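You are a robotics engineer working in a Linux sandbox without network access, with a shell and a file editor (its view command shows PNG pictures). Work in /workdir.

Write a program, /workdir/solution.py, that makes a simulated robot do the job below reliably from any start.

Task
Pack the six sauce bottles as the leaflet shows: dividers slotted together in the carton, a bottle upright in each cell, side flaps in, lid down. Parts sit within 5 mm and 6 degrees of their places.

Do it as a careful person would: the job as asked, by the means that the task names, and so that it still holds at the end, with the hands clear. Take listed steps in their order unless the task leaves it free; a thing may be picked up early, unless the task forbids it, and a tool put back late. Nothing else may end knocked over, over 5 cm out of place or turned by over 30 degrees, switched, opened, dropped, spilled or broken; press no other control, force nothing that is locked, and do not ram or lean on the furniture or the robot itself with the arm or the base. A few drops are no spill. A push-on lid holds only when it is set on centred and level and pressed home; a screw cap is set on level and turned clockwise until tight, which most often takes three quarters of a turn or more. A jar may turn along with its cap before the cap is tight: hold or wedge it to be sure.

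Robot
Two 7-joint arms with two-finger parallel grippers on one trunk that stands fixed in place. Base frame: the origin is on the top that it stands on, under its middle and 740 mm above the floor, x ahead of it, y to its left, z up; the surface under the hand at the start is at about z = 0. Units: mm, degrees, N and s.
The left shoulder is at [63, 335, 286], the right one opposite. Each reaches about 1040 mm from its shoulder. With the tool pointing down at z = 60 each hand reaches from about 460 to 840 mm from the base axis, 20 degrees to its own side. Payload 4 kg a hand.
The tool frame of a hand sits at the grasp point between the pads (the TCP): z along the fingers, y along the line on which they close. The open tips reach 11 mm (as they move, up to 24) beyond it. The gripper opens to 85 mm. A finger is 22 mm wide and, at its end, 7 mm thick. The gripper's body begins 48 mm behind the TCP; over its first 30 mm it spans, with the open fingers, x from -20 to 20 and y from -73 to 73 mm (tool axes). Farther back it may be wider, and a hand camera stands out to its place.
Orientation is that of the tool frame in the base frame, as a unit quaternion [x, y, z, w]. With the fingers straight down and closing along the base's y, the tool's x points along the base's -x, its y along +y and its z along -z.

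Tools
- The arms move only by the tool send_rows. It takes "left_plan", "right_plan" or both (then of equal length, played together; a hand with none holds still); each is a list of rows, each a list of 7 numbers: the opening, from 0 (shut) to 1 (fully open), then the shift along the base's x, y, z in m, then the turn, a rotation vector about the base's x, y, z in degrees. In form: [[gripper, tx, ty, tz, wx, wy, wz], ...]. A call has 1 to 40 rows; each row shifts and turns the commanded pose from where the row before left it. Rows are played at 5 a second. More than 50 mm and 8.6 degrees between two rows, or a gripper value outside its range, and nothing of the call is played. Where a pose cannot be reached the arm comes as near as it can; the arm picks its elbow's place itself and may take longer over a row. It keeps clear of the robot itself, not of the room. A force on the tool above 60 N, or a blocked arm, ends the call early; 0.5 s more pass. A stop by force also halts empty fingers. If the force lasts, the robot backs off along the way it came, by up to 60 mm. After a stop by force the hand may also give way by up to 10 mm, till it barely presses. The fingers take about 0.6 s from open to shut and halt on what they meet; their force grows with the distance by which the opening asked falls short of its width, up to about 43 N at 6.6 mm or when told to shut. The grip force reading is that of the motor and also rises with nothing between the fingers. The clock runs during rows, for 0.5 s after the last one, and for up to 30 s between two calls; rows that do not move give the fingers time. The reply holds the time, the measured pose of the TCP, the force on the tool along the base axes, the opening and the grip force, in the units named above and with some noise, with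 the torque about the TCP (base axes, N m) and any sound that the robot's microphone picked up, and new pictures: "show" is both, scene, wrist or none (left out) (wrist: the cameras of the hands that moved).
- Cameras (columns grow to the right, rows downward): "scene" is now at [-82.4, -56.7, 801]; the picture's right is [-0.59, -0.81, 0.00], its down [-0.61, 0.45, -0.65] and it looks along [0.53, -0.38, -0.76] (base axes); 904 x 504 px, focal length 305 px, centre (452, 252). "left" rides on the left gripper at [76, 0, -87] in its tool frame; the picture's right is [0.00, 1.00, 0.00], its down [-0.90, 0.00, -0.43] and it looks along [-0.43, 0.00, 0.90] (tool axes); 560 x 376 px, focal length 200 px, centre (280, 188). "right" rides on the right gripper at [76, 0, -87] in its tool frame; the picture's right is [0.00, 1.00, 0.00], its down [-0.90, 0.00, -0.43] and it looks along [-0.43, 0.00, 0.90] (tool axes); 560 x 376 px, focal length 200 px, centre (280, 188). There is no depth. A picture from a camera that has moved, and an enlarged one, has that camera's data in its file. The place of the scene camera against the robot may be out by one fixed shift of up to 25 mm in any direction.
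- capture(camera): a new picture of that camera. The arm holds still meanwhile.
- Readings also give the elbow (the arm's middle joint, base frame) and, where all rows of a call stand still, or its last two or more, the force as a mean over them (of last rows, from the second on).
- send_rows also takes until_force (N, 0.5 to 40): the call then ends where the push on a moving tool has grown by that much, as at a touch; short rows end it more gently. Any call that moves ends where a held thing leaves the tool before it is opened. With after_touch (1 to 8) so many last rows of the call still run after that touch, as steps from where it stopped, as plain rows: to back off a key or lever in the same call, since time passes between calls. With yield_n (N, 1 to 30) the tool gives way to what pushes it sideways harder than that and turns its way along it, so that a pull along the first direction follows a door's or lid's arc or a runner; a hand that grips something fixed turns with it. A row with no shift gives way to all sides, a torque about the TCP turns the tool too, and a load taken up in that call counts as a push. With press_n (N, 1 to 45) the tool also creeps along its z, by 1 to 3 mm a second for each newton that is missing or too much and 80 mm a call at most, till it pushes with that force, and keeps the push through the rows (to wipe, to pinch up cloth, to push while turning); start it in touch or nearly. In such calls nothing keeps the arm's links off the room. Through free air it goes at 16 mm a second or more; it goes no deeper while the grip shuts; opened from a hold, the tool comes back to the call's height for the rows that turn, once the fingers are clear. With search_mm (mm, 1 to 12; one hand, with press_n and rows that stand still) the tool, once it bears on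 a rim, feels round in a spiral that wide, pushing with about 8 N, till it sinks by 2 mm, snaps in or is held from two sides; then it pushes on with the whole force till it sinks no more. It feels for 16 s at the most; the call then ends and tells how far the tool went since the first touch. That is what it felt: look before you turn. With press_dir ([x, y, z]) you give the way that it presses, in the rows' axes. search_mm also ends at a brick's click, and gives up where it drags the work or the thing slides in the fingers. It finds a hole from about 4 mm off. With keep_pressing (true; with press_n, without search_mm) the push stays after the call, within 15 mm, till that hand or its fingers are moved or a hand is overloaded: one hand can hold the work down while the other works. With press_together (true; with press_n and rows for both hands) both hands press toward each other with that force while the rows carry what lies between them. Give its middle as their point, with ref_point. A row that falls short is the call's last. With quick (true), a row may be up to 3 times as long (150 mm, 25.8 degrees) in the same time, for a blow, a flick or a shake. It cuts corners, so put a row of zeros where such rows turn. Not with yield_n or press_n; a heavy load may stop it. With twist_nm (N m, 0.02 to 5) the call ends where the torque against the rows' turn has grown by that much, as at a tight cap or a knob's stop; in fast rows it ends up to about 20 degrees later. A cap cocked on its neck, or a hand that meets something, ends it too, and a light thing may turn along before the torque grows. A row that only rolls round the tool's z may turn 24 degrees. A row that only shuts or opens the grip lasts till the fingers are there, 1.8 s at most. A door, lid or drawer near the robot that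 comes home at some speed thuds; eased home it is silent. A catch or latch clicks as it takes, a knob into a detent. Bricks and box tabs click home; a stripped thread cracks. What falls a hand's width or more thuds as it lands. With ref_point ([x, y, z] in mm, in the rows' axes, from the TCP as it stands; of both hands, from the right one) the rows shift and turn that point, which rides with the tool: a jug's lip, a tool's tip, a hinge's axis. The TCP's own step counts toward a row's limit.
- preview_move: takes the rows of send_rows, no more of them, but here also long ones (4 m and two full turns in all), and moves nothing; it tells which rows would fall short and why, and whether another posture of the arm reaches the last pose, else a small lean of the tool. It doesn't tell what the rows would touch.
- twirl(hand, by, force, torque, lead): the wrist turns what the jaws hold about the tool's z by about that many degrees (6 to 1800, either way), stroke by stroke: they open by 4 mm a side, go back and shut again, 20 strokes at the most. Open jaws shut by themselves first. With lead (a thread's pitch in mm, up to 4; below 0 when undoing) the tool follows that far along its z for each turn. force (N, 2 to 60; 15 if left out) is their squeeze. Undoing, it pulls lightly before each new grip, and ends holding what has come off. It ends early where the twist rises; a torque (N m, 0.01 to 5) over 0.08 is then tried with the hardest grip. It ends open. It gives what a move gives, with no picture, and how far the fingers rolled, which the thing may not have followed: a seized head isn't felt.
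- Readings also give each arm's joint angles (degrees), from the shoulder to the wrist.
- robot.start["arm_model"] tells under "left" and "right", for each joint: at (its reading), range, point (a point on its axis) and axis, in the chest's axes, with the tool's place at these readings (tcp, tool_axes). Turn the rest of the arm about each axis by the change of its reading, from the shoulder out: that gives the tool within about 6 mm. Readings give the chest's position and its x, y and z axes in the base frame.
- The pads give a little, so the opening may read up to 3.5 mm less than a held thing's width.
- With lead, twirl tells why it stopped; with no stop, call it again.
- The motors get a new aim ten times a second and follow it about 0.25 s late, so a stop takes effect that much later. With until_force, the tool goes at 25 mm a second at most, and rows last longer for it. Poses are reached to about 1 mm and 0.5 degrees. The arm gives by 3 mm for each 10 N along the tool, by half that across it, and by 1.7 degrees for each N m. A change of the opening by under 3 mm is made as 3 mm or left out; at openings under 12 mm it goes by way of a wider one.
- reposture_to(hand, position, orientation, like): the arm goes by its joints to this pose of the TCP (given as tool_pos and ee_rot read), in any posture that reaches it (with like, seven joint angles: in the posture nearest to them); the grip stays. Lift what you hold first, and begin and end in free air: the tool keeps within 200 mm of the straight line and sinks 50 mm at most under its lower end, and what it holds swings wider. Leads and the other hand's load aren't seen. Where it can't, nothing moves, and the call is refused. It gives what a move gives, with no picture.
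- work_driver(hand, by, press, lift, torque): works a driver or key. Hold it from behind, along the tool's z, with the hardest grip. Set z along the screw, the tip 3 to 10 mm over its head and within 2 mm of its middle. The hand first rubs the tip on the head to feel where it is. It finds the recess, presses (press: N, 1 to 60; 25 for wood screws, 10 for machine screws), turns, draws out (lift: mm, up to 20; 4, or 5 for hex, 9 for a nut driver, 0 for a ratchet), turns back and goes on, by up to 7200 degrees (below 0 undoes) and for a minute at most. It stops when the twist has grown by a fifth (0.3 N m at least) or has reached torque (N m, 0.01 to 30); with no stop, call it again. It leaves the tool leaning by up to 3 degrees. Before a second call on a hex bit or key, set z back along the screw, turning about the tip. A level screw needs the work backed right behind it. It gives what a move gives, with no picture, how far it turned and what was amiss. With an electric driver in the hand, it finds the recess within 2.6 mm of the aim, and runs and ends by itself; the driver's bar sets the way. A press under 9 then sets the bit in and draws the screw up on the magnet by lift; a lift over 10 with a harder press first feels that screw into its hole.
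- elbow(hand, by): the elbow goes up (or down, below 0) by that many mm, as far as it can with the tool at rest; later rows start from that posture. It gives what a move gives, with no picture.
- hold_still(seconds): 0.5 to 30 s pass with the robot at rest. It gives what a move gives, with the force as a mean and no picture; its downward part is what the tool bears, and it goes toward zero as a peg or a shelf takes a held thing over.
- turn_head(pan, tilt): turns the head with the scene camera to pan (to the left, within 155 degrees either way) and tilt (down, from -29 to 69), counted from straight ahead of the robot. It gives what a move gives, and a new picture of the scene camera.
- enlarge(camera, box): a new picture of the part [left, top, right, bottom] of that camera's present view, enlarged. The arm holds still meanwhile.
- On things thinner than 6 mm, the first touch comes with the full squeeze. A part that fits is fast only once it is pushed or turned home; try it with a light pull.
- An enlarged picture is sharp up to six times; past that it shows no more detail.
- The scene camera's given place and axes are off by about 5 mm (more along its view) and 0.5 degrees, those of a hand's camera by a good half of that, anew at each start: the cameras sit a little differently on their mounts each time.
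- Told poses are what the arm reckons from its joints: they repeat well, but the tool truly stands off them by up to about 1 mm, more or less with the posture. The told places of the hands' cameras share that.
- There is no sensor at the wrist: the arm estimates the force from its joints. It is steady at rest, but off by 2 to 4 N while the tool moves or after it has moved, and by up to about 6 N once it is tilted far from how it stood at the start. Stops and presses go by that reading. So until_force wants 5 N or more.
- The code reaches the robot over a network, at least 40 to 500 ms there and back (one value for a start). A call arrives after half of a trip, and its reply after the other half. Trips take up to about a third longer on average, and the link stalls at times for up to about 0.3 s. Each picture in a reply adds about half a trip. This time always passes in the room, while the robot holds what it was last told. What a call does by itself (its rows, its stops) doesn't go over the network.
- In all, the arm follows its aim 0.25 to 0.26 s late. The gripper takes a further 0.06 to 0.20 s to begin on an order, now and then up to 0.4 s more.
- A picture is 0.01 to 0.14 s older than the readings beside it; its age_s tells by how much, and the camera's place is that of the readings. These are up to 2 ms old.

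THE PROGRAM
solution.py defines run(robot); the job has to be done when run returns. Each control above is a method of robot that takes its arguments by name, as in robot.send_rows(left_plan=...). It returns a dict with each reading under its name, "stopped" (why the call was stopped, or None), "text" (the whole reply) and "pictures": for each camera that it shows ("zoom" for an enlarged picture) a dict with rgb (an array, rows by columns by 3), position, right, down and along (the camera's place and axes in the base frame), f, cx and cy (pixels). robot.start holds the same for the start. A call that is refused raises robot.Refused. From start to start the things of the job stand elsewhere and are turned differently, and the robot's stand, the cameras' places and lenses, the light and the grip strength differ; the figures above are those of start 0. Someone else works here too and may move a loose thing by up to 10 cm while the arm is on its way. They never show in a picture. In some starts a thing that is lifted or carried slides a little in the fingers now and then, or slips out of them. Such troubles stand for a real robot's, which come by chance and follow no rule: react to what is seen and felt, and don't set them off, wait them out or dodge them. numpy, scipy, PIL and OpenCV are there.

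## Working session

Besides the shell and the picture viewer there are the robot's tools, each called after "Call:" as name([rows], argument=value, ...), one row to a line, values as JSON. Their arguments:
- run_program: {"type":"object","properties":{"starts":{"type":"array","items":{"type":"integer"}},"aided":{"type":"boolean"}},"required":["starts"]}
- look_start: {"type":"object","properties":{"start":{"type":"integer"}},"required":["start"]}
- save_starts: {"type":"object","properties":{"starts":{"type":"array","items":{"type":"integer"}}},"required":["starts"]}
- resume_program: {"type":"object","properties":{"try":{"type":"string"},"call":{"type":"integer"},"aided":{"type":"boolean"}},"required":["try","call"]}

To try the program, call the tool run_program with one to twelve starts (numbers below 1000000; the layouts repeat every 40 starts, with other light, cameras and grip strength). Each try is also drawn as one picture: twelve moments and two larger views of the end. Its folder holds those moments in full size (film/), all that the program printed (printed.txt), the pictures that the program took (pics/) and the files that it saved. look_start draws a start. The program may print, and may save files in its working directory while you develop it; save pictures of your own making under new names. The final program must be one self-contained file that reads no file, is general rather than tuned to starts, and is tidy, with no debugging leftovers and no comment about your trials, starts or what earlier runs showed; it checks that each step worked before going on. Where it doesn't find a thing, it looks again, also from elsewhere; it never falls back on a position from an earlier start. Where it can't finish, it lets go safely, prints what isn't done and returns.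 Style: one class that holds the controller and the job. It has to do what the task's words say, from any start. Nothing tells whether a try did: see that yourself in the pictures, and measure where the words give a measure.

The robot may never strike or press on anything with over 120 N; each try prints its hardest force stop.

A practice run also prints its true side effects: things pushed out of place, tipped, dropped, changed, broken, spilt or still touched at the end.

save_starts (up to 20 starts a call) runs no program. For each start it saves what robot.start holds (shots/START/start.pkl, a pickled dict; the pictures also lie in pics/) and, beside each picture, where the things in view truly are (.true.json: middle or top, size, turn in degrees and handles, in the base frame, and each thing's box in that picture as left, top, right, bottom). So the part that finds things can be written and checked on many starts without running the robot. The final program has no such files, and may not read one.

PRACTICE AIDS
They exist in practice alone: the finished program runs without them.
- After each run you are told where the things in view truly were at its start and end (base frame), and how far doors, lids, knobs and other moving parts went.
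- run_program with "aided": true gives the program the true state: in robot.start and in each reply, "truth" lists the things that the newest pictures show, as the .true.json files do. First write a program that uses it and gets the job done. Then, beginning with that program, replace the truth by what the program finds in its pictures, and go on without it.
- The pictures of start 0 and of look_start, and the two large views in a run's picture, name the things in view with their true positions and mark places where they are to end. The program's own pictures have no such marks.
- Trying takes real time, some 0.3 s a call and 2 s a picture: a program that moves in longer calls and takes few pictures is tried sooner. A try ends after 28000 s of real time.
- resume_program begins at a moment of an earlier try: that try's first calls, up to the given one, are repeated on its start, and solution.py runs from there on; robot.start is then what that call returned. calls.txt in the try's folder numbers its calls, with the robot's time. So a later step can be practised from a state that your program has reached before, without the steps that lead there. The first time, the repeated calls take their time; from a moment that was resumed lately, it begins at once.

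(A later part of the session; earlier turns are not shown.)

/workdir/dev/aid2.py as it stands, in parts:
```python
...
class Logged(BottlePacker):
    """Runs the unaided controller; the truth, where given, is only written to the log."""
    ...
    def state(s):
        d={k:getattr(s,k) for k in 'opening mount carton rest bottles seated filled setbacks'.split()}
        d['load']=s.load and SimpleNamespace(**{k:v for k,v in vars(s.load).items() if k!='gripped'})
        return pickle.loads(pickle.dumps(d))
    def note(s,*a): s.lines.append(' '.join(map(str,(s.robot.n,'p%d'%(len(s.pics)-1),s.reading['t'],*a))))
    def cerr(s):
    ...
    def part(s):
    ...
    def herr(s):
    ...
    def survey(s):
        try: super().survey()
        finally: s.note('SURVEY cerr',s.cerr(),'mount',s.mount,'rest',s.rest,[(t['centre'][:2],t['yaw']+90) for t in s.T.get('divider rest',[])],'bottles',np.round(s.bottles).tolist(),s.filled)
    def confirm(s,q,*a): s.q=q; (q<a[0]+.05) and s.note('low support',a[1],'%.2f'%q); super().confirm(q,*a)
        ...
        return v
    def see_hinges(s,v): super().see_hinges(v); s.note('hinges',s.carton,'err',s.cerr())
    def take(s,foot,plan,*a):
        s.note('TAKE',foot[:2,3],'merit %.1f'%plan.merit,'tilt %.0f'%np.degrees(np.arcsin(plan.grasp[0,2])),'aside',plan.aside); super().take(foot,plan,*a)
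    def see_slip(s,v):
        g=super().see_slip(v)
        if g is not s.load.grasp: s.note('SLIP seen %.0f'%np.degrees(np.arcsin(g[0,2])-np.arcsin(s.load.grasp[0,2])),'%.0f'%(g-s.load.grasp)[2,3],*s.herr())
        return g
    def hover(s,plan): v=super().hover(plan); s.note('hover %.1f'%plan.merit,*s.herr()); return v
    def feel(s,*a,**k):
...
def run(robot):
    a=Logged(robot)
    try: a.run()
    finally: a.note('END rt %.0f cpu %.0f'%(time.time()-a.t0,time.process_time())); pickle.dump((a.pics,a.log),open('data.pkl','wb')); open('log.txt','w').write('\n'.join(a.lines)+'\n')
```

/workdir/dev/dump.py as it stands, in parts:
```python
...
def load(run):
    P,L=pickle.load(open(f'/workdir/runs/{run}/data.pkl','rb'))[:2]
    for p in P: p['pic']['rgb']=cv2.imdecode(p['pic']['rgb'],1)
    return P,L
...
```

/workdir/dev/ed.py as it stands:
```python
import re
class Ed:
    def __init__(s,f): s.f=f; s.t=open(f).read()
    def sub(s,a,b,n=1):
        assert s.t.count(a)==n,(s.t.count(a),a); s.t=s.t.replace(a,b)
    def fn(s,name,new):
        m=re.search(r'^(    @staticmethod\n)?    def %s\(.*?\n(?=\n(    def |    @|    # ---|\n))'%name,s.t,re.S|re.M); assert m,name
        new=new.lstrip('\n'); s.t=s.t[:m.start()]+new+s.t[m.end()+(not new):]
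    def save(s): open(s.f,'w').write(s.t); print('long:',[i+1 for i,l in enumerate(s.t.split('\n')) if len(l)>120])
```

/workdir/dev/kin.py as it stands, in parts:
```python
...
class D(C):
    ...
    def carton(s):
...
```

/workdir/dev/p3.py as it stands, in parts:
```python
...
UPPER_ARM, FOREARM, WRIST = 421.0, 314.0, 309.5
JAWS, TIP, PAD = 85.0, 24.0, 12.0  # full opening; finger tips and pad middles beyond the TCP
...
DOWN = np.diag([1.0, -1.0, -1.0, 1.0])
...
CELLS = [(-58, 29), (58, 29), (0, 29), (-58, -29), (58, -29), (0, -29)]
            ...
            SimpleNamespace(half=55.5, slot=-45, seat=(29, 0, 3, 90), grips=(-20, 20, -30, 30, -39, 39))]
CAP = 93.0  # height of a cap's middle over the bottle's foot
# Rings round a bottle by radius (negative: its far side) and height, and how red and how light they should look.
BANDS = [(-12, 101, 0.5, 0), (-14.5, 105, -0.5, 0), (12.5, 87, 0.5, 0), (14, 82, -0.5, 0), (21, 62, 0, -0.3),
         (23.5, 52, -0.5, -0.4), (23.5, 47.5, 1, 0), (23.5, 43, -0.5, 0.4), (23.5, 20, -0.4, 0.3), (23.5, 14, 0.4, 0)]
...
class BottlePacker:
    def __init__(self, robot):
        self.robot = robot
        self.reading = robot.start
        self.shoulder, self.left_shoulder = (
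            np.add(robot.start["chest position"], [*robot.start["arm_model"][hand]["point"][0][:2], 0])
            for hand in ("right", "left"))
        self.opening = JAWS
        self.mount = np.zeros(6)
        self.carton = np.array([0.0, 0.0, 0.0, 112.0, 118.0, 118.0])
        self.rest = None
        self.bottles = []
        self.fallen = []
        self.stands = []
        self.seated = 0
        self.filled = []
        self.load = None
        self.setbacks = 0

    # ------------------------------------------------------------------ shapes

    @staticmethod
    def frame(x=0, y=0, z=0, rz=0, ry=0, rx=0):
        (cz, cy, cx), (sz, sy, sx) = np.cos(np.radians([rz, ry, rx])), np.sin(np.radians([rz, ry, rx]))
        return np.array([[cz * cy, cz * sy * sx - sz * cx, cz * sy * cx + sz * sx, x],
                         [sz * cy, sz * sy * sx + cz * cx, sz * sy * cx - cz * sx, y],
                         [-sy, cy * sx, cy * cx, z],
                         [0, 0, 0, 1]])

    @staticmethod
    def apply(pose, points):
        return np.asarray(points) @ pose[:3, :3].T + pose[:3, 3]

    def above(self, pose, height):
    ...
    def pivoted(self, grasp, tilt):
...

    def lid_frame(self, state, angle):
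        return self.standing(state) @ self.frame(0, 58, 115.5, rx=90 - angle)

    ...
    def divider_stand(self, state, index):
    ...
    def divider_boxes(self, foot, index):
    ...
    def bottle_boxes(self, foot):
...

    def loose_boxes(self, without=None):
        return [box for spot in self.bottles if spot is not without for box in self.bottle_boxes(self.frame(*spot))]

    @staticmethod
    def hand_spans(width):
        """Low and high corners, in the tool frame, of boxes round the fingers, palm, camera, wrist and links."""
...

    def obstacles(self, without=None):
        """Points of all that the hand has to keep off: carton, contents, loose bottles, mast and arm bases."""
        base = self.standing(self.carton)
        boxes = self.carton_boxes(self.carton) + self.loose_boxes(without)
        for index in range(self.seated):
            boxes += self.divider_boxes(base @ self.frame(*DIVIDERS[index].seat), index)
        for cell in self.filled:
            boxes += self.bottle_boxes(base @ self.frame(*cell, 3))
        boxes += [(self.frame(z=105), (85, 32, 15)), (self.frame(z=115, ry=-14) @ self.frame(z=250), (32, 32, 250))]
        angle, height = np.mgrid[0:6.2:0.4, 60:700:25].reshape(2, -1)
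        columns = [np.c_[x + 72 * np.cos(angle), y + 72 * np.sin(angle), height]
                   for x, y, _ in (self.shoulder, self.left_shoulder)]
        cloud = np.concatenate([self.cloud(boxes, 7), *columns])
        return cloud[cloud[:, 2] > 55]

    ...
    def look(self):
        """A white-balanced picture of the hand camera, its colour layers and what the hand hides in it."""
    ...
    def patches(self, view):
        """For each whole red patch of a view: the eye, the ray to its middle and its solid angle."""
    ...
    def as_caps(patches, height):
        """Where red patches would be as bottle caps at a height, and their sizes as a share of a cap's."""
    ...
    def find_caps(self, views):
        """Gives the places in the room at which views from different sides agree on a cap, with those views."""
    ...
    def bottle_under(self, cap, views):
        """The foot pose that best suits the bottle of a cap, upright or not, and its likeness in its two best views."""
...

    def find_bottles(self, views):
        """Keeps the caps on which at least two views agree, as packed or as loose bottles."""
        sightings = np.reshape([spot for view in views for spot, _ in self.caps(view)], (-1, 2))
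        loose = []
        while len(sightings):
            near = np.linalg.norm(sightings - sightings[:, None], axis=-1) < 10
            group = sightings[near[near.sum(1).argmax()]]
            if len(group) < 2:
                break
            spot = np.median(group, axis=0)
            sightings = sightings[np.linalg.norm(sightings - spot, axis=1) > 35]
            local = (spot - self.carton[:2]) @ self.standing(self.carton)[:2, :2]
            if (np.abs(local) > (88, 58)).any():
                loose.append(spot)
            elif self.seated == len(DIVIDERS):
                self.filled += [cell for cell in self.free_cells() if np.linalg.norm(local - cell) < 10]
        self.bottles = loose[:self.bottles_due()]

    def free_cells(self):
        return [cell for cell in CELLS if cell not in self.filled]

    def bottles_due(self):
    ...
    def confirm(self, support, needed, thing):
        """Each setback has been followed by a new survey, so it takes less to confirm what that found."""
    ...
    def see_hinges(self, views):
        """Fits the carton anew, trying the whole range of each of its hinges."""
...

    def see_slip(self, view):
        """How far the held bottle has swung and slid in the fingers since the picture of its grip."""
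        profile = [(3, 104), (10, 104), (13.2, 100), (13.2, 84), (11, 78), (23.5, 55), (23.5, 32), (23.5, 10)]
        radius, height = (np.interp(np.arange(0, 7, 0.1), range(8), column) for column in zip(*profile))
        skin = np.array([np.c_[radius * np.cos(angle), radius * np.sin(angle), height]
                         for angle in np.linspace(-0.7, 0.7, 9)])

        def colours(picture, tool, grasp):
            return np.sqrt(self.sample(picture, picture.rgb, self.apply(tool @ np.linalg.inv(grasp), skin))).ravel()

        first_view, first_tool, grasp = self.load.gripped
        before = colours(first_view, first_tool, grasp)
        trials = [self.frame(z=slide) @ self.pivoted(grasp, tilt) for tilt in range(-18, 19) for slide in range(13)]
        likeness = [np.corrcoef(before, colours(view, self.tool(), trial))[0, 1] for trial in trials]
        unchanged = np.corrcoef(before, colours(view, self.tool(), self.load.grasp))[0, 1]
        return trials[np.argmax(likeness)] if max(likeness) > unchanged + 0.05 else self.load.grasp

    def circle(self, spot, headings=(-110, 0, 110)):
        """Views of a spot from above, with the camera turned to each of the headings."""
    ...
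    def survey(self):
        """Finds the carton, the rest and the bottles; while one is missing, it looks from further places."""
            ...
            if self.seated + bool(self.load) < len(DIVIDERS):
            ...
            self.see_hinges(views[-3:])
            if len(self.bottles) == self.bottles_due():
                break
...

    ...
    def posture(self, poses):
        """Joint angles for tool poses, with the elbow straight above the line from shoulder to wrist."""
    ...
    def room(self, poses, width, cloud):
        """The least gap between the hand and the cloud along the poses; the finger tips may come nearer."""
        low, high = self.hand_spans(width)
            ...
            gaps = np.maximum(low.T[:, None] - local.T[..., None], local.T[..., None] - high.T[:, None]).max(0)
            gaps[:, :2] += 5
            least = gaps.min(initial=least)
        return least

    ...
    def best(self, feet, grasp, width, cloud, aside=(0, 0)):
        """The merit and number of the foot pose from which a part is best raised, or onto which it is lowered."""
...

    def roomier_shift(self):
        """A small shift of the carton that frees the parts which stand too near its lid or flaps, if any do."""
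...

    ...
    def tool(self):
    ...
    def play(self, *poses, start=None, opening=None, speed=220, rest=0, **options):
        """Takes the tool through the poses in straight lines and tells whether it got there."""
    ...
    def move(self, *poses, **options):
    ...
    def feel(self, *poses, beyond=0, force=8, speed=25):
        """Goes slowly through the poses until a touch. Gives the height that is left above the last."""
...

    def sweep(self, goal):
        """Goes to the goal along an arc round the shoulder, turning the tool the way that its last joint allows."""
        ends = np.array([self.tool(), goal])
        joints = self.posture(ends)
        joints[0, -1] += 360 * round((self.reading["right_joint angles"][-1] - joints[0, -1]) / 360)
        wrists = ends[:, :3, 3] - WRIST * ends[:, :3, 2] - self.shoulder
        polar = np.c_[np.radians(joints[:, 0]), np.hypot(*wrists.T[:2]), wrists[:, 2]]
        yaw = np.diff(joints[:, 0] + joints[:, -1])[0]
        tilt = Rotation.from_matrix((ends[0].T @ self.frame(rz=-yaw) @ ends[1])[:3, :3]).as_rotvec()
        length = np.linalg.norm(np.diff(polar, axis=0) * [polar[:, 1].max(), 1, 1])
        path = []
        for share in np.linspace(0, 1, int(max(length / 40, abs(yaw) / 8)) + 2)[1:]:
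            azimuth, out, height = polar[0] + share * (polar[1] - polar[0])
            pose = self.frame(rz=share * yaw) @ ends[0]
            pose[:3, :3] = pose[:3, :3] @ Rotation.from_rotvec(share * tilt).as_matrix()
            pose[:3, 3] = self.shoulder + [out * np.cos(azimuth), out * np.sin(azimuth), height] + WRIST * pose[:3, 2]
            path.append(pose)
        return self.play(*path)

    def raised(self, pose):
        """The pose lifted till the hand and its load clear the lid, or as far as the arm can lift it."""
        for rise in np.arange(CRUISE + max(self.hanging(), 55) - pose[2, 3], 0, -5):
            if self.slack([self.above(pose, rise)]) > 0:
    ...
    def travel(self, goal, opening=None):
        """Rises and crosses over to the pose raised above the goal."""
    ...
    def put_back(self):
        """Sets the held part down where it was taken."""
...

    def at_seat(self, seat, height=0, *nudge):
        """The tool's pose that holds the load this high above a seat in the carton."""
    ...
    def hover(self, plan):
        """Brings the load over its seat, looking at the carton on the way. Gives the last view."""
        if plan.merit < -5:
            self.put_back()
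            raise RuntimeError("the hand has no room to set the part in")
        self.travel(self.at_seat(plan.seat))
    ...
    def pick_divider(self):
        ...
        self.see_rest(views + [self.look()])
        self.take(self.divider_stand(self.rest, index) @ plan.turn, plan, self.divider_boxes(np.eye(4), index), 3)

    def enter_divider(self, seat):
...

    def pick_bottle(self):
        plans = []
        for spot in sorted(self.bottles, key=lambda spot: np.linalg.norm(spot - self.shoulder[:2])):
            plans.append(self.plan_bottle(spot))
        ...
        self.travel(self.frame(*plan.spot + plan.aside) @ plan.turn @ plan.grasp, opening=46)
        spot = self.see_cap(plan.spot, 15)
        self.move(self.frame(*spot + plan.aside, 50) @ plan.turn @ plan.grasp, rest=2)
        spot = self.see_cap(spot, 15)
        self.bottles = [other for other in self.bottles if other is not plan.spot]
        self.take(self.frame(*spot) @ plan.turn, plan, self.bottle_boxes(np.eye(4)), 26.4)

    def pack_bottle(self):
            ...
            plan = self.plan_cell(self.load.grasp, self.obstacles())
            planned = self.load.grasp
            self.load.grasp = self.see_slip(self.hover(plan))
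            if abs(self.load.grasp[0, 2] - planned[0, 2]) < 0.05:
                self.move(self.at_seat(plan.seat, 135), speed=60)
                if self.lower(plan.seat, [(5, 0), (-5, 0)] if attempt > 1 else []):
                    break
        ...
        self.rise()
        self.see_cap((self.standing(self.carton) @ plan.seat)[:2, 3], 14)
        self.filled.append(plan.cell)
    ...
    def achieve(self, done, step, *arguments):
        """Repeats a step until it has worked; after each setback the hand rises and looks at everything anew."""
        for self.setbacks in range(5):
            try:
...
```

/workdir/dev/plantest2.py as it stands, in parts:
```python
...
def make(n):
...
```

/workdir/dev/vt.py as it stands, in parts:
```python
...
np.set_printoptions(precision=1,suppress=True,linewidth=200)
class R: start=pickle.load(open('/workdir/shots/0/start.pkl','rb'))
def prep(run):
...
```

View /workdir/dev/o.png

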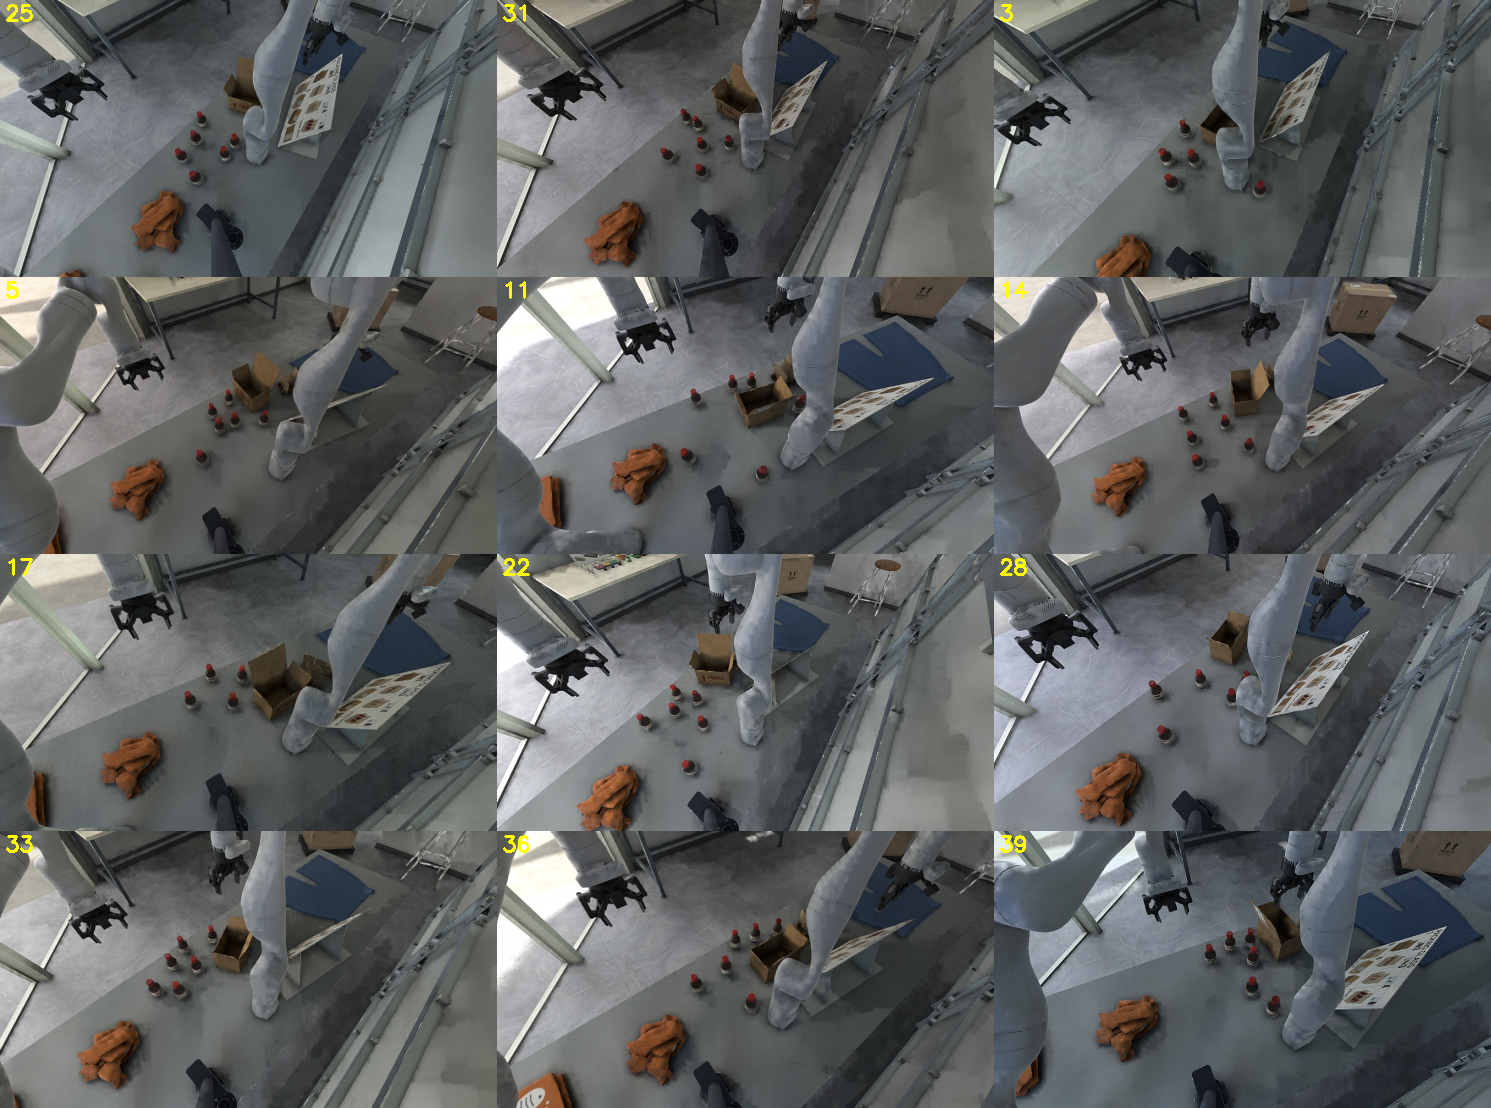

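```bash
cd /workdir/dev && cat > t.py <<'E'
from ed import Ed
e=Ed('p3.py')
e.sub('''CAP = 93.0  # height of a cap's middle over the bottle's foot
''','''CAP = 93.0  # height of a cap's middle over the bottle's foot
CAP_WIDTH, BODY_WIDTH = 26.4, 47.0
''')
e.sub('''    def lid_frame(self''','''    @staticmethod
    def tilt(grasp):
        return np.degrees(np.arctan2(grasp[0, 2], grasp[0, 0]))

    def lid_frame(self''')
e.fn('loose_boxes','''
    def loose_boxes(self, without=None):
        feet = [self.frame(*spot) for spot in self.bottles if spot is not without] + self.fallen
        return [box for foot in feet for box in self.bottle_boxes(foot)]
''')
e.sub("def obstacles(self, without=None):","def obstacles(self, without=None, lowest=55):")
e.sub("cloud[cloud[:, 2] > 55]","cloud[cloud[:, 2] > lowest]")
e.sub("np.mgrid[0:6.2:0.4, 60:700:25]","np.mgrid[0:6.2:0.4, 10:700:25]")
e.fn('find_bottles','''
    def find_bottles(self, views):
        """Sorts the bottles that the views show into packed, standing and fallen ones."""
        standing, fallen = [], []
        for cap, witnesses in self.find_caps(views):
            local = (cap[:2] - self.carton[:2]) @ self.standing(self.carton)[:2, :2]
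            inside = (np.abs(local) < (100, 70)).all()
            cells = [cell for cell in CELLS if np.linalg.norm(local - cell) < 9 and -8 < cap[2] - CAP < 16]
            if not inside and abs(cap[2] - CAP) < 10:
                standing.append(cap[:2])
            elif (np.abs(local) < (140, 110)).all() or cap[2] < CAP:
                foot, likeness = self.bottle_under(cap, witnesses)
                if cells and (foot[2, 2] > 0.9 or likeness < 1.3):
                    self.filled += set(cells) - set(self.filled)
                elif likeness > 0.7:
                    fallen.append((likeness, foot))
        self.bottles = standing[:self.bottles_due()]
        fallen.sort(key=lambda item: -item[0])
        self.fallen = [foot for _, foot in fallen[:self.bottles_due() - len(self.bottles)]]
        self.stands = max(self.stands, list(self.bottles), key=len)
''')
e.fn('see_cap','''
    def see_cap(self, spot, needed=True):
        """The place of the cap near the spot; the spot itself where the cap is hidden in part."""
        for place, size in zip(*self.as_caps(list(self.patches(self.look())), CAP)):
            if np.linalg.norm(place[:2] - spot) < 15 and abs(size - 1) < 0.7:
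                return place[:2] if 0.85 < size < 1.35 else spot
        if needed:
            raise RuntimeError("a bottle is not where it should be")
        return spot
''')
e.fn('see_slip','''
    def see_slip(self, view):
        """Corrects the grasp where the held bottle has slid or swung in the fingers. Tells whether it has swung."""
        grasp = self.load.grasp
        if self.tilt(grasp) > 15:  # the bottle's shoulder hides its label
            return False
        trials = [grasp] + [self.frame(z=slide) @ self.pivoted(grasp, swing) for slide in range(-6, 13)
                            for swing in range(-20, round(15 - self.tilt(grasp)))]
        likeness = self.likeness(view, self.tool() @ np.linalg.inv(trials))
        if likeness.max() > max(likeness[0] + 0.3, 1.05):
            self.load.grasp = trials[likeness.argmax()]
        return abs(self.tilt(self.load.grasp) - self.tilt(grasp)) > 4.5
''')
e.sub("if len(self.bottles) == self.bottles_due():","if len(self.bottles + self.fallen) == self.bottles_due():")
e.sub('''        """The least gap between the hand and the cloud along the poses; the finger tips may come nearer."""''',
'''        """The least gap from the hand to the cloud and the table along the poses; the finger tips may come nearer."""''')
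e.sub('''            gaps[:, :2] += 5
''','''            gaps = np.vstack([gaps, pose[2, 3] + np.minimum(low * pose[2, :3], high * pose[2, :3]).sum(1)])
            gaps[:, :2] += 5
''')
e.sub('''    def roomier_shift(self''','''    def plan_stand(self, grasp, width, cloud):
        """Where to stand a held bottle among the places where bottles stood; failing that, where to lay it."""
        spots = [(first + second) / 2 for first, second in itertools.combinations_with_replacement(self.stands, 2)]
        gaps = np.array([np.linalg.norm(cloud[:, :2] - spot, axis=1).min() for spot in spots])
        plans = []
        for attitude, cost in ((self.frame(), 0), (self.frame(z=24, ry=90 * np.sign(grasp[0, 2] or 1)), 9)):
            for index in np.argsort(-gaps)[:6]:
                feet = [self.frame(*spots[index], 0, heading) @ attitude @ self.frame(z=-50 * bool(cost))
                        for heading in range(0, 360, 20)]
                merit, choice = self.best(feet, grasp, width + 14, cloud)
                merit = min(merit, gaps[index] - (60 if cost else 30))
                plans.append(SimpleNamespace(merit=merit - cost, foot=feet[choice]))
                if merit > 7:
                    return max(plans, key=lambda plan: plan.merit)
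        return max(plans, key=lambda plan: plan.merit)

    def plan_rescue(self, foot):
        """The best way to a grip on a fallen bottle, by its body or by its cap."""
        cloud = self.obstacles(lowest=0)
        aside = self.aside(self.apply(foot, [0, 0, 50])[:2]) * (foot[2, 3] < 55)
        grips = [(40, BODY_WIDTH, tilt) for tilt in (-90, -75, -60, -45, 45, 60, 75, 90)]
        grips += [(CAP, CAP_WIDTH, tilt) for tilt in range(-90, 1, 15)]
        plans = []
        for height, width, tilt in grips:
            grasp = self.pivoted(self.frame(z=height + PAD) @ DOWN, tilt) @ self.frame(z=-2)
            place = self.plan_stand(grasp, width, cloud).merit
            for heading in range(0, 360, 10):
                turned = foot @ self.frame(rz=heading)
                way = [self.frame(*aside, 10) @ turned @ grasp @ self.frame(z=-60), turned @ grasp @ self.frame(z=-45),
                       turned @ grasp]
                path = [*way, turned @ grasp @ self.frame(z=-20), self.above(way[0], 70), self.above(way[0], 140)]
                merit = self.merit(path, width + 14, cloud) if way[0][2, 2] < -0.55 else -100
                plans.append(SimpleNamespace(rank=2 * merit + place - abs(tilt) / 15 + width / 10 + 3 * -way[0][2, 2],
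                                             merit=merit, foot=turned, way=way, width=width))
        return max(plans, key=lambda plan: plan.rank)

    def roomier_shift(self''')
e.fn('sweep','''
    def sweep(self, goal):
        """Goes straight to the goal but round the shoulder, turning the tool the way that its last joint allows."""
        ends = np.array([self.tool(), goal])
        joints = self.posture(ends)
        joints[0, -1] += 360 * round((self.reading["right_joint angles"][-1] - joints[0, -1]) / 360)
        wrists = ends[:, :3, 3] - WRIST * ends[:, :3, 2] - self.shoulder
        radii = np.hypot(*wrists.T[:2])
        arc, yaw = np.diff([joints[:, 0], joints[:, 0] + joints[:, -1]]).ravel()
        tilt = Rotation.from_matrix((ends[0].T @ self.frame(rz=-yaw) @ ends[1])[:3, :3]).as_rotvec()
        count = max(np.linalg.norm(wrists[1] - wrists[0]) / 36, abs(arc) / 6, abs(yaw) / 8)
        path = []
        for share in np.linspace(0, 1, int(count) + 2)[1:]:
            blend = np.array([1 - share, share])
            out = max(np.sinc(arc / 180) / (blend * np.sinc(blend * arc / 180) / radii).sum(), min(*radii, 270))
            wrist = self.shoulder + self.apply(self.frame(rz=blend @ joints[:, 0]), [out, 0, blend @ wrists[:, 2]])
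            pose = self.frame(rz=share * yaw) @ ends[0]
            pose[:3, :3] = pose[:3, :3] @ Rotation.from_rotvec(share * tilt).as_matrix()
            pose[:3, 3] = wrist + WRIST * pose[:3, 2]
            path.append(pose)
        return self.play(*path)
''')
e.fn('take','''
    def way_down(self, pick, aside):
        return [self.frame(*aside, 35) @ pick, self.above(pick, 28), pick]

    def take(self, foot, way, boxes, width):
        """Follows the way to a part, grips it, checks the grip and lifts the part clear of its place."""
        self.move(*way[:2], speed=60)
        try:
            if self.feel(way[2]) > 4:
                raise RuntimeError("the fingers met something above a part")
            self.move(opening=0, rest=4)
            if not 0.6 * width < self.width() < width + 2:
                self.move(opening=width + 18, rest=3)
                raise RuntimeError("the fingers missed a part")
            grasp = np.linalg.inv(foot) @ self.tool()
            grasp = self.frame(grasp[0, 3], 0, grasp[2, 3]) @ DOWN @ self.frame(ry=self.tilt(grasp))
            self.load = SimpleNamespace(grasp=grasp, boxes=boxes, width=width, way=way[:2], pick=self.tool())
        finally:
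            self.move(way[1], way[0], speed=60)
''')
e.sub('''    def at_seat(self''','''    def set_down(self):
        """Sets the held bottle down on a free spot of the table."""
        for _ in range(3):
            foot = self.plan_stand(self.load.grasp, self.load.width, self.obstacles(lowest=0)).foot
            self.travel(foot @ self.load.grasp)
            if not self.see_slip(self.look()):
                break
        self.move(self.above(foot @ self.load.grasp, 25), speed=120, rest=1)
        self.feel(foot @ self.load.grasp, beyond=6, speed=15)
        self.release(self.load.width + 14)
        if foot[2, 2] > 0.9:
            self.bottles.append(foot[:2, 3])
        else:
            self.fallen.append(foot)
        self.move(self.above(self.tool(), 70), speed=60)

    def at_seat(self''')
e.sub('''        self.take(self.divider_stand(self.rest, index) @ plan.turn, plan, self.divider_boxes(np.eye(4), index), 3)
''','''        foot = self.divider_stand(self.rest, index) @ plan.turn
        self.take(foot, self.way_down(foot @ plan.grasp, plan.aside), self.divider_boxes(np.eye(4), index), 3)
''')
e.sub('''    def pick_bottle(self):
        plans = []
''','''    def rescue(self):
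        """Takes up the fallen bottle that lies highest and sets it down where it can be gripped anew."""
        self.fallen.sort(key=lambda foot: foot[2, 3])
        foot = self.fallen.pop()
        views = self.circle(self.apply(foot, [0, 0, 50])[:2], (-135, -45, 45, 135))
        foot, likeness = self.bottle_under(self.apply(foot, [0, 0, CAP]), views)
        self.confirm(likeness, 1.2, "a fallen bottle")
        plan = self.plan_rescue(foot)
        if plan.merit < -8:
            raise RuntimeError("the hand cannot get at a fallen bottle")
        self.travel(plan.way[0], opening=plan.width + 14)
        self.move(self.above(plan.way[0], 30), speed=120)
        self.take(plan.foot, plan.way, self.bottle_boxes(np.eye(4)), plan.width)
        self.set_down()

    def pick_bottle(self):
        for _ in range(4):
            if any(foot[2, 3] > 55 or not self.bottles for foot in self.fallen):
                self.rescue()
        plans = []
''')
e.sub("self.see_cap(plan.spot, 15)","self.see_cap(plan.spot, needed=self.setbacks < 2)")
e.sub("self.see_cap(spot, 15)","self.see_cap(spot, needed=self.setbacks < 2)")
e.sub('''        self.take(self.frame(*spot) @ plan.turn, plan, self.bottle_boxes(np.eye(4)), 26.4)
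''','''        foot = self.frame(*spot) @ plan.turn
        self.take(foot, self.way_down(foot @ plan.grasp, plan.aside), self.bottle_boxes(np.eye(4)), CAP_WIDTH)
''')
e.sub('''            planned = self.load.grasp
            self.load.grasp = self.see_slip(self.hover(plan))
            if abs(self.load.grasp[0, 2] - planned[0, 2]) < 0.05:
''','''            if not self.see_slip(self.hover(plan)):
''')
e.sub("[(5, 0), (-5, 0)] if attempt > 1 else []","[(4, 0), (-4, 0), (0, 3), (0, -3)] if attempt > 1 else []")
e.sub('''            self.put_back()
            raise RuntimeError("a bottle does not''','''            self.set_down()
            raise RuntimeError("a bottle does not''')
e.sub("plan.seat)[:2, 3], 14)","plan.seat)[:2, 3])")
e.sub("for self.setbacks in range(5):","for self.setbacks in range(7):")
e.save()
e=Ed('aid2.py'); e.f='aid3.py'
e.sub("rest bottles seated","rest bottles fallen stands seated")
e.sub("np.round(s.bottles).tolist(),s.filled)","np.round(s.bottles).astype(int).tolist(),len(s.filled),'FALLEN' if s.fallen else '',[(f[:3,3].round().tolist(),f[:3,2].round(2).tolist()) for f in s.fallen])")
e.sub("'SURVEY cerr',s.cerr(),'mount',s.mount,'rest',s.rest,[(t['centre'][:2],t['yaw']+90) for t in s.T.get('divider rest',[])],","'SURVEY cerr',s.cerr()[:3],")
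e.sub("""    def take(s,foot,plan,*a):
        s.note('TAKE',foot[:2,3],'merit %.1f'%plan.merit,'tilt %.0f'%np.degrees(np.arcsin(plan.grasp[0,2])),'aside',plan.aside); super().take(foot,plan,*a)
    def see_slip(s,v):
        g=super().see_slip(v)
        if g is not s.load.grasp: s.note('SLIP seen %.0f'%np.degrees(np.arcsin(g[0,2])-np.arcsin(s.load.grasp[0,2])),'%.0f'%(g-s.load.grasp)[2,3],*s.herr())
        return g
""","""    def take(s,foot,way,b,w):
        s.note('TAKE',foot[:2,3],'w',w,'room %.0f'%s.room(way,w+18,s.obstacles()),'tilt %.0f'%s.tilt(np.linalg.inv(foot)@way[2])); super().take(foot,way,b,w)
    def see_slip(s,v):
        g=s.load.grasp; r=super().see_slip(v)
        if g is not s.load.grasp: s.note('SLIP seen %.0f'%(s.tilt(s.load.grasp)-s.tilt(g)),'%.0f'%(s.load.grasp-g)[2,3],*s.herr())
        return r
    def plan_rescue(s,f):
        t=time.process_time(); p=super().plan_rescue(f); c=s.apply(f,[0,0,52])
        s.note('RESCUE',c,f[:3,2]*10,'like %.2f'%s.q,'err',min([t['centre']-c for t in s.T.get('sauce bottle',[])],key=np.linalg.norm,default=''),'merit %.1f rank %.1f'%(p.merit,p.rank),'toolz',p.way[0][:3,2]*10,'cpu %.0f'%(time.process_time()-t)); return p
    def release(s,o):
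        if s.load and s.load.width>9 and o!=34: s.note('set down',s.tool()[:3,3],s.tool()[:3,2]*10,*s.herr())
        super().release(o)
""")
e.sub("super().see_hinges(v); s.note('hinges',s.carton,'err',s.cerr())","super().see_hinges(v); len(s.filled)==6 and s.note('hinges',s.carton,'err',s.cerr())")
e.sub("    a=Logged(robot)\n","    a=Logged(robot)\n    if 'RESUME' in globals(): RESUME(a)\n")
e.save()
E
python3 t.py; cat plantest2.py | head -40
```

```text
long: []
long: [10, 25, 27, 35, 44, 46, 49, 53, 57, 60, 64, 74, 84]
import sys,pickle,time,numpy as np
sys.path[:0]=['/workdir/dev']
from p2 import *
from layouts import things
class R: Refused=Exception
def make(n):
    r=R(); r.start=pickle.load(open(f'/workdir/shots/{n}/start.pkl','rb')); a=BottlePacker(r); T=things(n)
    c=T['bottle carton'][0]; a.carton=np.array([*c['centre'][:2],c['yaw'],112,118,118.])
    if 'bottle carton lid' in T:
        d=np.array(T['bottle carton lid'][0]['pivot'][:2])-a.carton[:2]
        if d@a.standing(a.carton)[:2,1]<0: a.carton[2]+=180
    a.bottles=[np.array(t['centre'][:2]) for t in T['sauce bottle']]
    if 'divider rest' in T: t=T['divider rest'][0]; a.rest=np.array([*t['centre'][:2],t['yaw']+90,0])
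    return a
if __name__=='__main__':
  for n in map(int,sys.argv[1:]):
    a=make(n); t0=time.time(); print(n,end=' ')
    if a.rest is not None:
        for i in range(3):
            p=a.plan_divider(i); print('D%.0f'%p.merit,end=' ')
            if i==0: d=a.roomier_shift(); a.carton[:2]+=d; print('S' if d.any() else '',end='')
            a.seated+=1
    a.seated=3
    while a.bottles:
        plans=[]
        for spot in sorted(a.bottles,key=lambda spot:np.linalg.norm(spot-a.shoulder[:2])):
            plans.append(a.plan_bottle(spot))
            if plans[-1].merit>1: break
        p=max(plans,key=lambda p:p.merit); a.bottles=[b for b in a.bottles if b is not p.spot]
        print('B%.0f(%.0f)'%(p.merit,np.degrees(np.arcsin(p.grasp[0,2]))),p.spot if p.merit<0 else '',end=''); a.filled.append(a.plan_cell(p.grasp,a.obstacles()).cell)
    print(' %.0fs'%(time.time()-t0),flush=True)
```

```bash
cd /workdir/dev && sed -i 's/from p2 import/from p3 import/' plantest2.py && cat > rtest.py <<'E'
from plantest2 import *
for n in map(int,sys.argv[1:]):
    rng=np.random.default_rng(n); print(n,end=': ')
    for k in range(4):
        a=make(n); a.seated=3; a.stands=list(a.bottles); a.bottles=[]; a.filled=CELLS[:5]; cl=a.obstacles(lowest=0); cl=cl[cl[:,2]<50]
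        while True:
            if k<2: foot=a.frame(*(a.stands[rng.integers(len(a.stands))]+rng.normal(0,60,2)),23.5,rng.uniform(0,360),90)@a.frame(z=-50)
            elif k==2:
                x,y,h=[(rng.uniform(-70,70),-85,0),(114,rng.uniform(-50,50),90),(-114,rng.uniform(-50,50),90)][rng.integers(3)]
                foot=a.standing(a.carton)@a.frame(x,y,23.5,h+180*rng.integers(2),90)@a.frame(z=-50); break
            else:
                a.filled=[]; a.bottles=a.stands[1:]; foot=a.standing(a.carton)@a.frame(rng.uniform(-35,35),rng.uniform(-10,10),112,rng.uniform(0,360),rng.uniform(60,100))@a.frame(z=-50); break
            if min(np.linalg.norm(cl[:,:2]-a.apply(foot,[0,0,z])[:2],axis=1).min() for z in (10,40,90))>25: break
        t=time.time(); p=a.plan_rescue(foot); g=np.linalg.inv(p.foot)@p.way[2]; s=a.plan_stand(g,p.width,a.obstacles(lowest=0))
        print('[m%.0f w%.0f t%.0f lean%.0f %s%.0f %.0fs]'%(p.merit,p.width,a.tilt(g),np.degrees(np.arccos(-p.way[0][2,2])),'up' if s.foot[2,2]>.9 else 'LAY',s.merit,time.time()-t),end=' ')
    print(flush=True)
E
export OMP_NUM_THREADS=1; (timeout 500 python3 rtest.py 0 1 2 3 4 5 6 > r1.txt &  timeout 500 python3 rtest.py 10 17 19 25 31 34 38 > r2.txt; wait); cat r1.txt r2.txt
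```

```text
0: [m8 w47 t60 lean30 up8 2s] [m8 w47 t60 lean31 up8 2s] [m8 w26 t-75 lean18 up9 2s] [m7 w47 t60 lean15 up7 3s] 
1: [m8 w47 t45 lean45 up8 2s] [m8 w47 t45 lean45 up8 2s] [m8 w26 t-75 lean18 up9 2s] [m8 w47 t45 lean28 up8 2s] 
2: [m8 w47 t45 lean45 up8 2s] [m8 w47 t60 lean31 up8 2s] [m7 w26 t-60 lean31 up9 2s] [m8 w47 t60 lean17 up5 3s] 
3: [m-20 w26 t-45 lean52 up8 2s] [m8 w47 t-90 lean10 LAY-1 3s] [m-16 w26 t-60 lean56 up8 2s] [m8 w47 t75 lean15 up7 3s] 
4: [m8 w47 t60 lean30 up7 2s] [m8 w47 t45 lean45 up8 2s] [m1 w26 t-45 lean52 up9 2s] [m8 w47 t60 lean39 up7 3s] 
5: [m8 w47 t45 lean45 up8 2s] [m8 w47 t45 lean45 up8 2s] [m7 w26 t-75 lean25 up9 2s] [m8 w26 t-75 lean23 up8 3s] 
6: [m8 w47 t75 lean15 up7 3s] [m8 w47 t-90 lean10 LAY-1 3s] [m2 w26 t-60 lean36 up8 3s] [m8 w47 t75 lean21 up7 3s] 
10: [m7 w26 t-75 lean25 up9 2s] [m8 w47 t60 lean31 up8 2s] [m1 w26 t-75 lean42 up9 2s] [m8 w26 t-75 lean9 up8 2s] 
17: [m8 w47 t45 lean45 up8 2s] [m7 w26 t-75 lean25 up9 2s] [m7 w26 t-45 lean46 up9 2s] [m7 w26 t-30 lean37 up9 3s] 
19: [m8 w47 t75 lean18 up8 1s] [m8 w47 t75 lean18 up8 1s] [m-13 w26 t-60 lean30 up9 2s] [m8 w47 t-60 lean30 up3 2s] 
25: [m8 w47 t45 lean45 up8 2s] [m8 w47 t45 lean45 up8 2s] [m5 w26 t-75 lean25 up8 2s] [m8 w47 t60 lean14 up7 2s] 
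31: [m8 w47 t75 lean18 up7 2s] [m8 w47 t45 lean45 up8 2s] [m2 w26 t-60 lean41 up9 2s] [m8 w47 t-75 lean10 LAY-1 2s] 
34: [m8 w26 t-75 lean15 up8 2s] [m8 w47 t45 lean45 up8 2s] [m1 w26 t-75 lean42 up8 3s] [m8 w47 t-90 lean5 LAY-1 3s] 
38: [m8 w47 t60 lean30 up8 2s] [m8 w47 t60 lean30 up8 2s] [m4 w26 t-75 lean25 up9 2s] [m8 w26 t-45 lean32 up8 4s] 
```

```bash
cd /workdir/dev && cat > mkres.py <<'E'
import sys,pickle,base64
run,call=sys.argv[1],int(sys.argv[2])
P,L=pickle.load(open(f'/workdir/runs/{run}/data.pkl','rb'))
st=[p for p in P if p['call']>call][0]['state']
st.setdefault('stands',max((p['state']['bottles'] for p in P[:14]),key=len)); st['setbacks']=0
model=pickle.load(open('/workdir/shots/0/start.pkl','rb'))['arm_model']
src=open('/workdir/dev/p3.py').read()+open('/workdir/dev/aid3.py').read().replace("    a=Logged(robot)\n","    robot.start.setdefault('arm_model',%r)\n    a=Logged(robot)\n"%model)
src+="\ndef RESUME(a):\n    import base64; a.__dict__.update(pickle.loads(base64.b64decode(%r))); %s\n"%(base64.b64encode(pickle.dumps(st)),sys.argv[3] if len(sys.argv)>3 else 'a.survey()')
open('/workdir/solution.py','w').write(src); print(st['seated'],st['filled'],st['load'])
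E
python3 mkres.py 025_start151 229
```

```text
3 [(0, 29), (-58, -29), (0, -29)] None
```

Call:
resume_program(try="025_start151", call=229, aided=true)

```text
start 151: the program ran to its end; ended at 889 s after 196 calls; force stops 0; side effects: none; picture: runs/026_start151/film.png
truly, at the start (base frame, mm): bottle carton middle [301.0, -514.0, 57.0], turned -180.0 degrees; long divider middle [318.0, -715.0, 50.0], turned 164.0 degrees; short divider middle [330.0, -672.0, 50.0], turned 164.0 degrees; short divider middle [342.0, -629.0, 50.0], turned 164.0 degrees; sauce bottle middle [371.0, -99.0, 52.0], turned 98.0 degrees; sauce bottle middle [463.0, -301.0, 52.0], turned 64.0 degrees; sauce bottle middle [193.0, -136.0, 52.0], turned 79.0 degrees; sauce bottle middle [384.0, -307.0, 52.0], turned 49.0 degrees; sauce bottle middle [184.0, -318.0, 52.0], turned -18.0 degrees; sauce bottle middle [281.0, -232.0, 52.0], turned -50.0 degrees; bottle carton lid middle [302.0, -594.0, 169.0], turned to 112.0 degrees (shut 0.0, open 170.0); bottle carton second side flap middle [204.0, -515.0, 132.0], turned to 118.0 degrees (shut 0.0, open 170.0); leaflet middle [36.0, -628.0, 133.0], turned 97.0 degrees; bottle carton first side flap middle [399.0, -514.0, 132.0], turned to 118.0 degrees (shut 0.0, open 170.0); divider rest middle [330.0, -672.0, 12.0], turned 74.0 degrees
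truly, at the end (base frame, mm): bottle carton middle [305.0, -474.0, 57.0], turned 180.0 degrees; long divider middle [304.0, -473.0, 45.0], turned 180.0 degrees; short divider middle [333.0, -474.0, 45.0], turned -90.0 degrees; sauce bottle middle [246.0, -446.0, 55.0], turned -53.0 degrees; sauce bottle middle [247.0, -502.0, 55.0], turned 3.0 degrees; sauce bottle middle [365.0, -445.0, 55.0], turned -7.0 degrees; sauce bottle middle [363.0, -503.0, 55.0], turned 39.0 degrees; sauce bottle middle [305.0, -446.0, 55.0], turned -124.0 degrees; bottle carton lid middle [305.0, -480.0, 142.0], turned to 27.1 degrees (shut 0.0, open 170.0); bottle carton first side flap middle [370.0, -474.0, 113.0], turned to 2.5 degrees (shut 0.0, open 170.0); bottle carton second side flap middle [241.0, -474.0, 113.0], turned to 2.5 degrees (shut 0.0, open 170.0)
truly, parts that move: bottle carton lid turns from 0 (shut) to 170 (open) degrees: 112 at the start, -0 to 112.2 on the way, 27.1 at the end; bottle carton second side flap turns from 0 (shut) to 170 (open) degrees: 118 at the start, 0.5 to 118 on the way, 2.5 at the end; bottle carton first side flap turns from 0 (shut) to 170 (open) degrees: 118 at the start, 0.5 to 118 on the way, 2.5 at the end
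Packed. The lid was pressed flat; its crease has sprung back by 26 degrees.
```

```bash
cd /workdir && cut -c1-200 runs/026_start151/log.txt | grep -v search; cd dev; python3 mkres.py 025_start145 170
```

```text
0 p-1 460.0 !! start stopped in row 4 (right hand): the held thing left the tool; the comma None  [388.8, -305.2, 272.3] [2.0, 12.6, -1.9, 99.7, -0.3, 77.5, -3.8]
28 p8 521.3 SURVEY cerr [-1.1 -0.4  0.2] bottles [[461, -302], [370, -99]] 3 FALLEN [([401.0, -321.0, 22.0], [0.67, -0.74, 0.03])]
33 p10 534.3 TAKE [369.8 -99.8] w 26.4 room 30 tilt -10
43 p12 550.2 hover 5.5 inhand [ 0.4  0.1 -0.7] tilt 0
53 p15 573.2 TAKE [ 464.3 -301.5] w 26.4 room 30 tilt 36
61 p16 585.4 low support the carton 0.66
63 p17 587.0 hover 4.4 inhand [-0.3 -1.3 -0.8] tilt 1
80 p22 622.2 RESCUE [ 436.9 -359.3   26. ] [ 6.7 -7.4  0.7] like 1.56 err [ 0.1  2.3 -2. ] merit 8.0 rank 28.1 toolz [-5.3  4.1 -7.4] cpu 2
83 p22 636.9 TAKE [ 402.2 -320.8] w 47.0 room 9 tilt 45
93 p23 658.6 feel 3.1 [-0.   0.5] inhand [ 2.6 -0.1 -2.1] tilt 4
93 p23 658.6 set down [ 375.  -107.7   54.8] [-3.5  6.2 -7. ] inhand [ 2.6 -0.1 -2.1] tilt 4
101 p25 676.9 TAKE [ 373.1 -101. ] w 26.4 room 30 tilt -28
112 p27 697.7 hover 0.5 inhand [-0.6 -0.7 -9.4] tilt 0
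112 p27 697.7 SLIP seen 0 8 inhand [-0.6 -0.7 -1.4] tilt 0
114 p27 705.2 feel 4.3 [-0.5  0.6] inhand [ 0.4 -0.1 -4.3] tilt 1
120 p29 716.5 see_carton change [ 0.2  0.7  0.3 -1.4 -2.5  0. ] err [-1.8 -0.5  0.  -0.3  1.1 -0.3] 0.91
129 p30 738.0 hinges [ 303.6 -479.3  179.9  110.    35.6  116.5] err [-1.4 -0.3 -0.1 -0.2 -1.4 -1.5]
141 p32 766.3 hinges [ 303.6 -479.2  179.8  110.1   35.8   35.7] err [-1.4 -0.2 -0.2 -0.2 -1.3 -2.2]
185 p33 837.5 !! send_rows stopped in row 7 (right hand): the force on the tool changed by as muc thud  [303.8, -417.8, 139.2] [-30.4, 10.4, -11.9, 133.1, 3.8, 37.0, 15.6]
185 p33 839.5 feel 8.2 [0.  0.1]
194 p35 881.4 hinges [ 304.1 -474.5  179.7   25.8    3.     3. ] err [-0.9 -0.5 -0.3 -1.3  0.5  0.5]
196 p35 889.0 END rt 538 cpu 28
3 [(0, 29)] None
```

Call:
resume_program(try="025_start145", call=170, aided=true)

```text
start 145: the program ran to its end; ended at 964 s after 254 calls; force stops 0; side effects: none; picture: runs/027_start145/film.png
truly, at the start (base frame, mm): bottle carton middle [267.0, -539.0, 57.0], turned -163.0 degrees; long divider middle [266.0, -780.0, 50.0], turned 179.0 degrees; short divider middle [267.0, -735.0, 50.0], turned 179.0 degrees; short divider middle [267.0, -690.0, 50.0], turned 179.0 degrees; sauce bottle middle [379.0, -301.0, 52.0], turned -132.0 degrees; sauce bottle middle [314.0, -106.0, 52.0], turned -119.0 degrees; sauce bottle middle [327.0, -209.0, 52.0], turned -77.0 degrees; sauce bottle middle [169.0, -309.0, 52.0], turned 172.0 degrees; sauce bottle middle [166.0, -232.0, 52.0], turned -130.0 degrees; sauce bottle middle [194.0, -74.0, 52.0], turned 163.0 degrees; bottle carton second side flap middle [173.0, -567.0, 132.0], turned to 118.0 degrees (shut 0.0, open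 170.0); leaflet middle [-31.0, -655.0, 133.0], turned 108.0 degrees; bottle carton lid middle [290.0, -615.0, 169.0], turned to 112.0 degrees (shut 0.0, open 170.0); bottle carton first side flap middle [360.0, -511.0, 132.0], turned to 118.0 degrees (shut 0.0, open 170.0); divider rest middle [267.0, -735.0, 12.0], turned 89.0 degrees
truly, at the end (base frame, mm): bottle carton middle [288.0, -499.0, 57.0], turned -166.0 degrees; long divider middle [287.0, -499.0, 45.0], turned -166.0 degrees; short divider middle [316.0, -492.0, 45.0], turned -83.0 degrees; short divider middle [260.0, -506.0, 45.0], turned -77.0 degrees; sauce bottle middle [240.0, -541.0, 55.0], turned -163.0 degrees; sauce bottle middle [351.0, -512.0, 55.0], turned 162.0 degrees; sauce bottle middle [223.0, -485.0, 55.0], turned -123.0 degrees; sauce bottle middle [292.0, -532.0, 55.0], turned -121.0 degrees; sauce bottle middle [338.0, -457.0, 55.0], turned 123.0 degrees; sauce bottle middle [280.0, -470.0, 55.0], turned 73.0 degrees; bottle carton lid middle [290.0, -505.0, 142.0], turned to 27.1 degrees (shut 0.0, open 170.0); bottle carton first side flap middle [351.0, -483.0, 113.0], turned to 2.5 degrees (shut 0.0, open 170.0); bottle carton second side flap middle [226.0, -515.0, 113.0], turned to 2.5 degrees (shut 0.0, open 170.0)
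truly, parts that move: bottle carton second side flap turns from 0 (shut) to 170 (open) degrees: 118 at the start, 0.5 to 118.1 on the way, 2.5 at the end; bottle carton lid turns from 0 (shut) to 170 (open) degrees: 112 at the start, -0 to 115.1 on the way, 27.1 at the end; bottle carton first side flap turns from 0 (shut) to 170 (open) degrees: 118 at the start, 0.5 to 118.1 on the way, 2.5 at the end
Packed. The lid was pressed flat; its crease has sprung back by 26 degrees.
```

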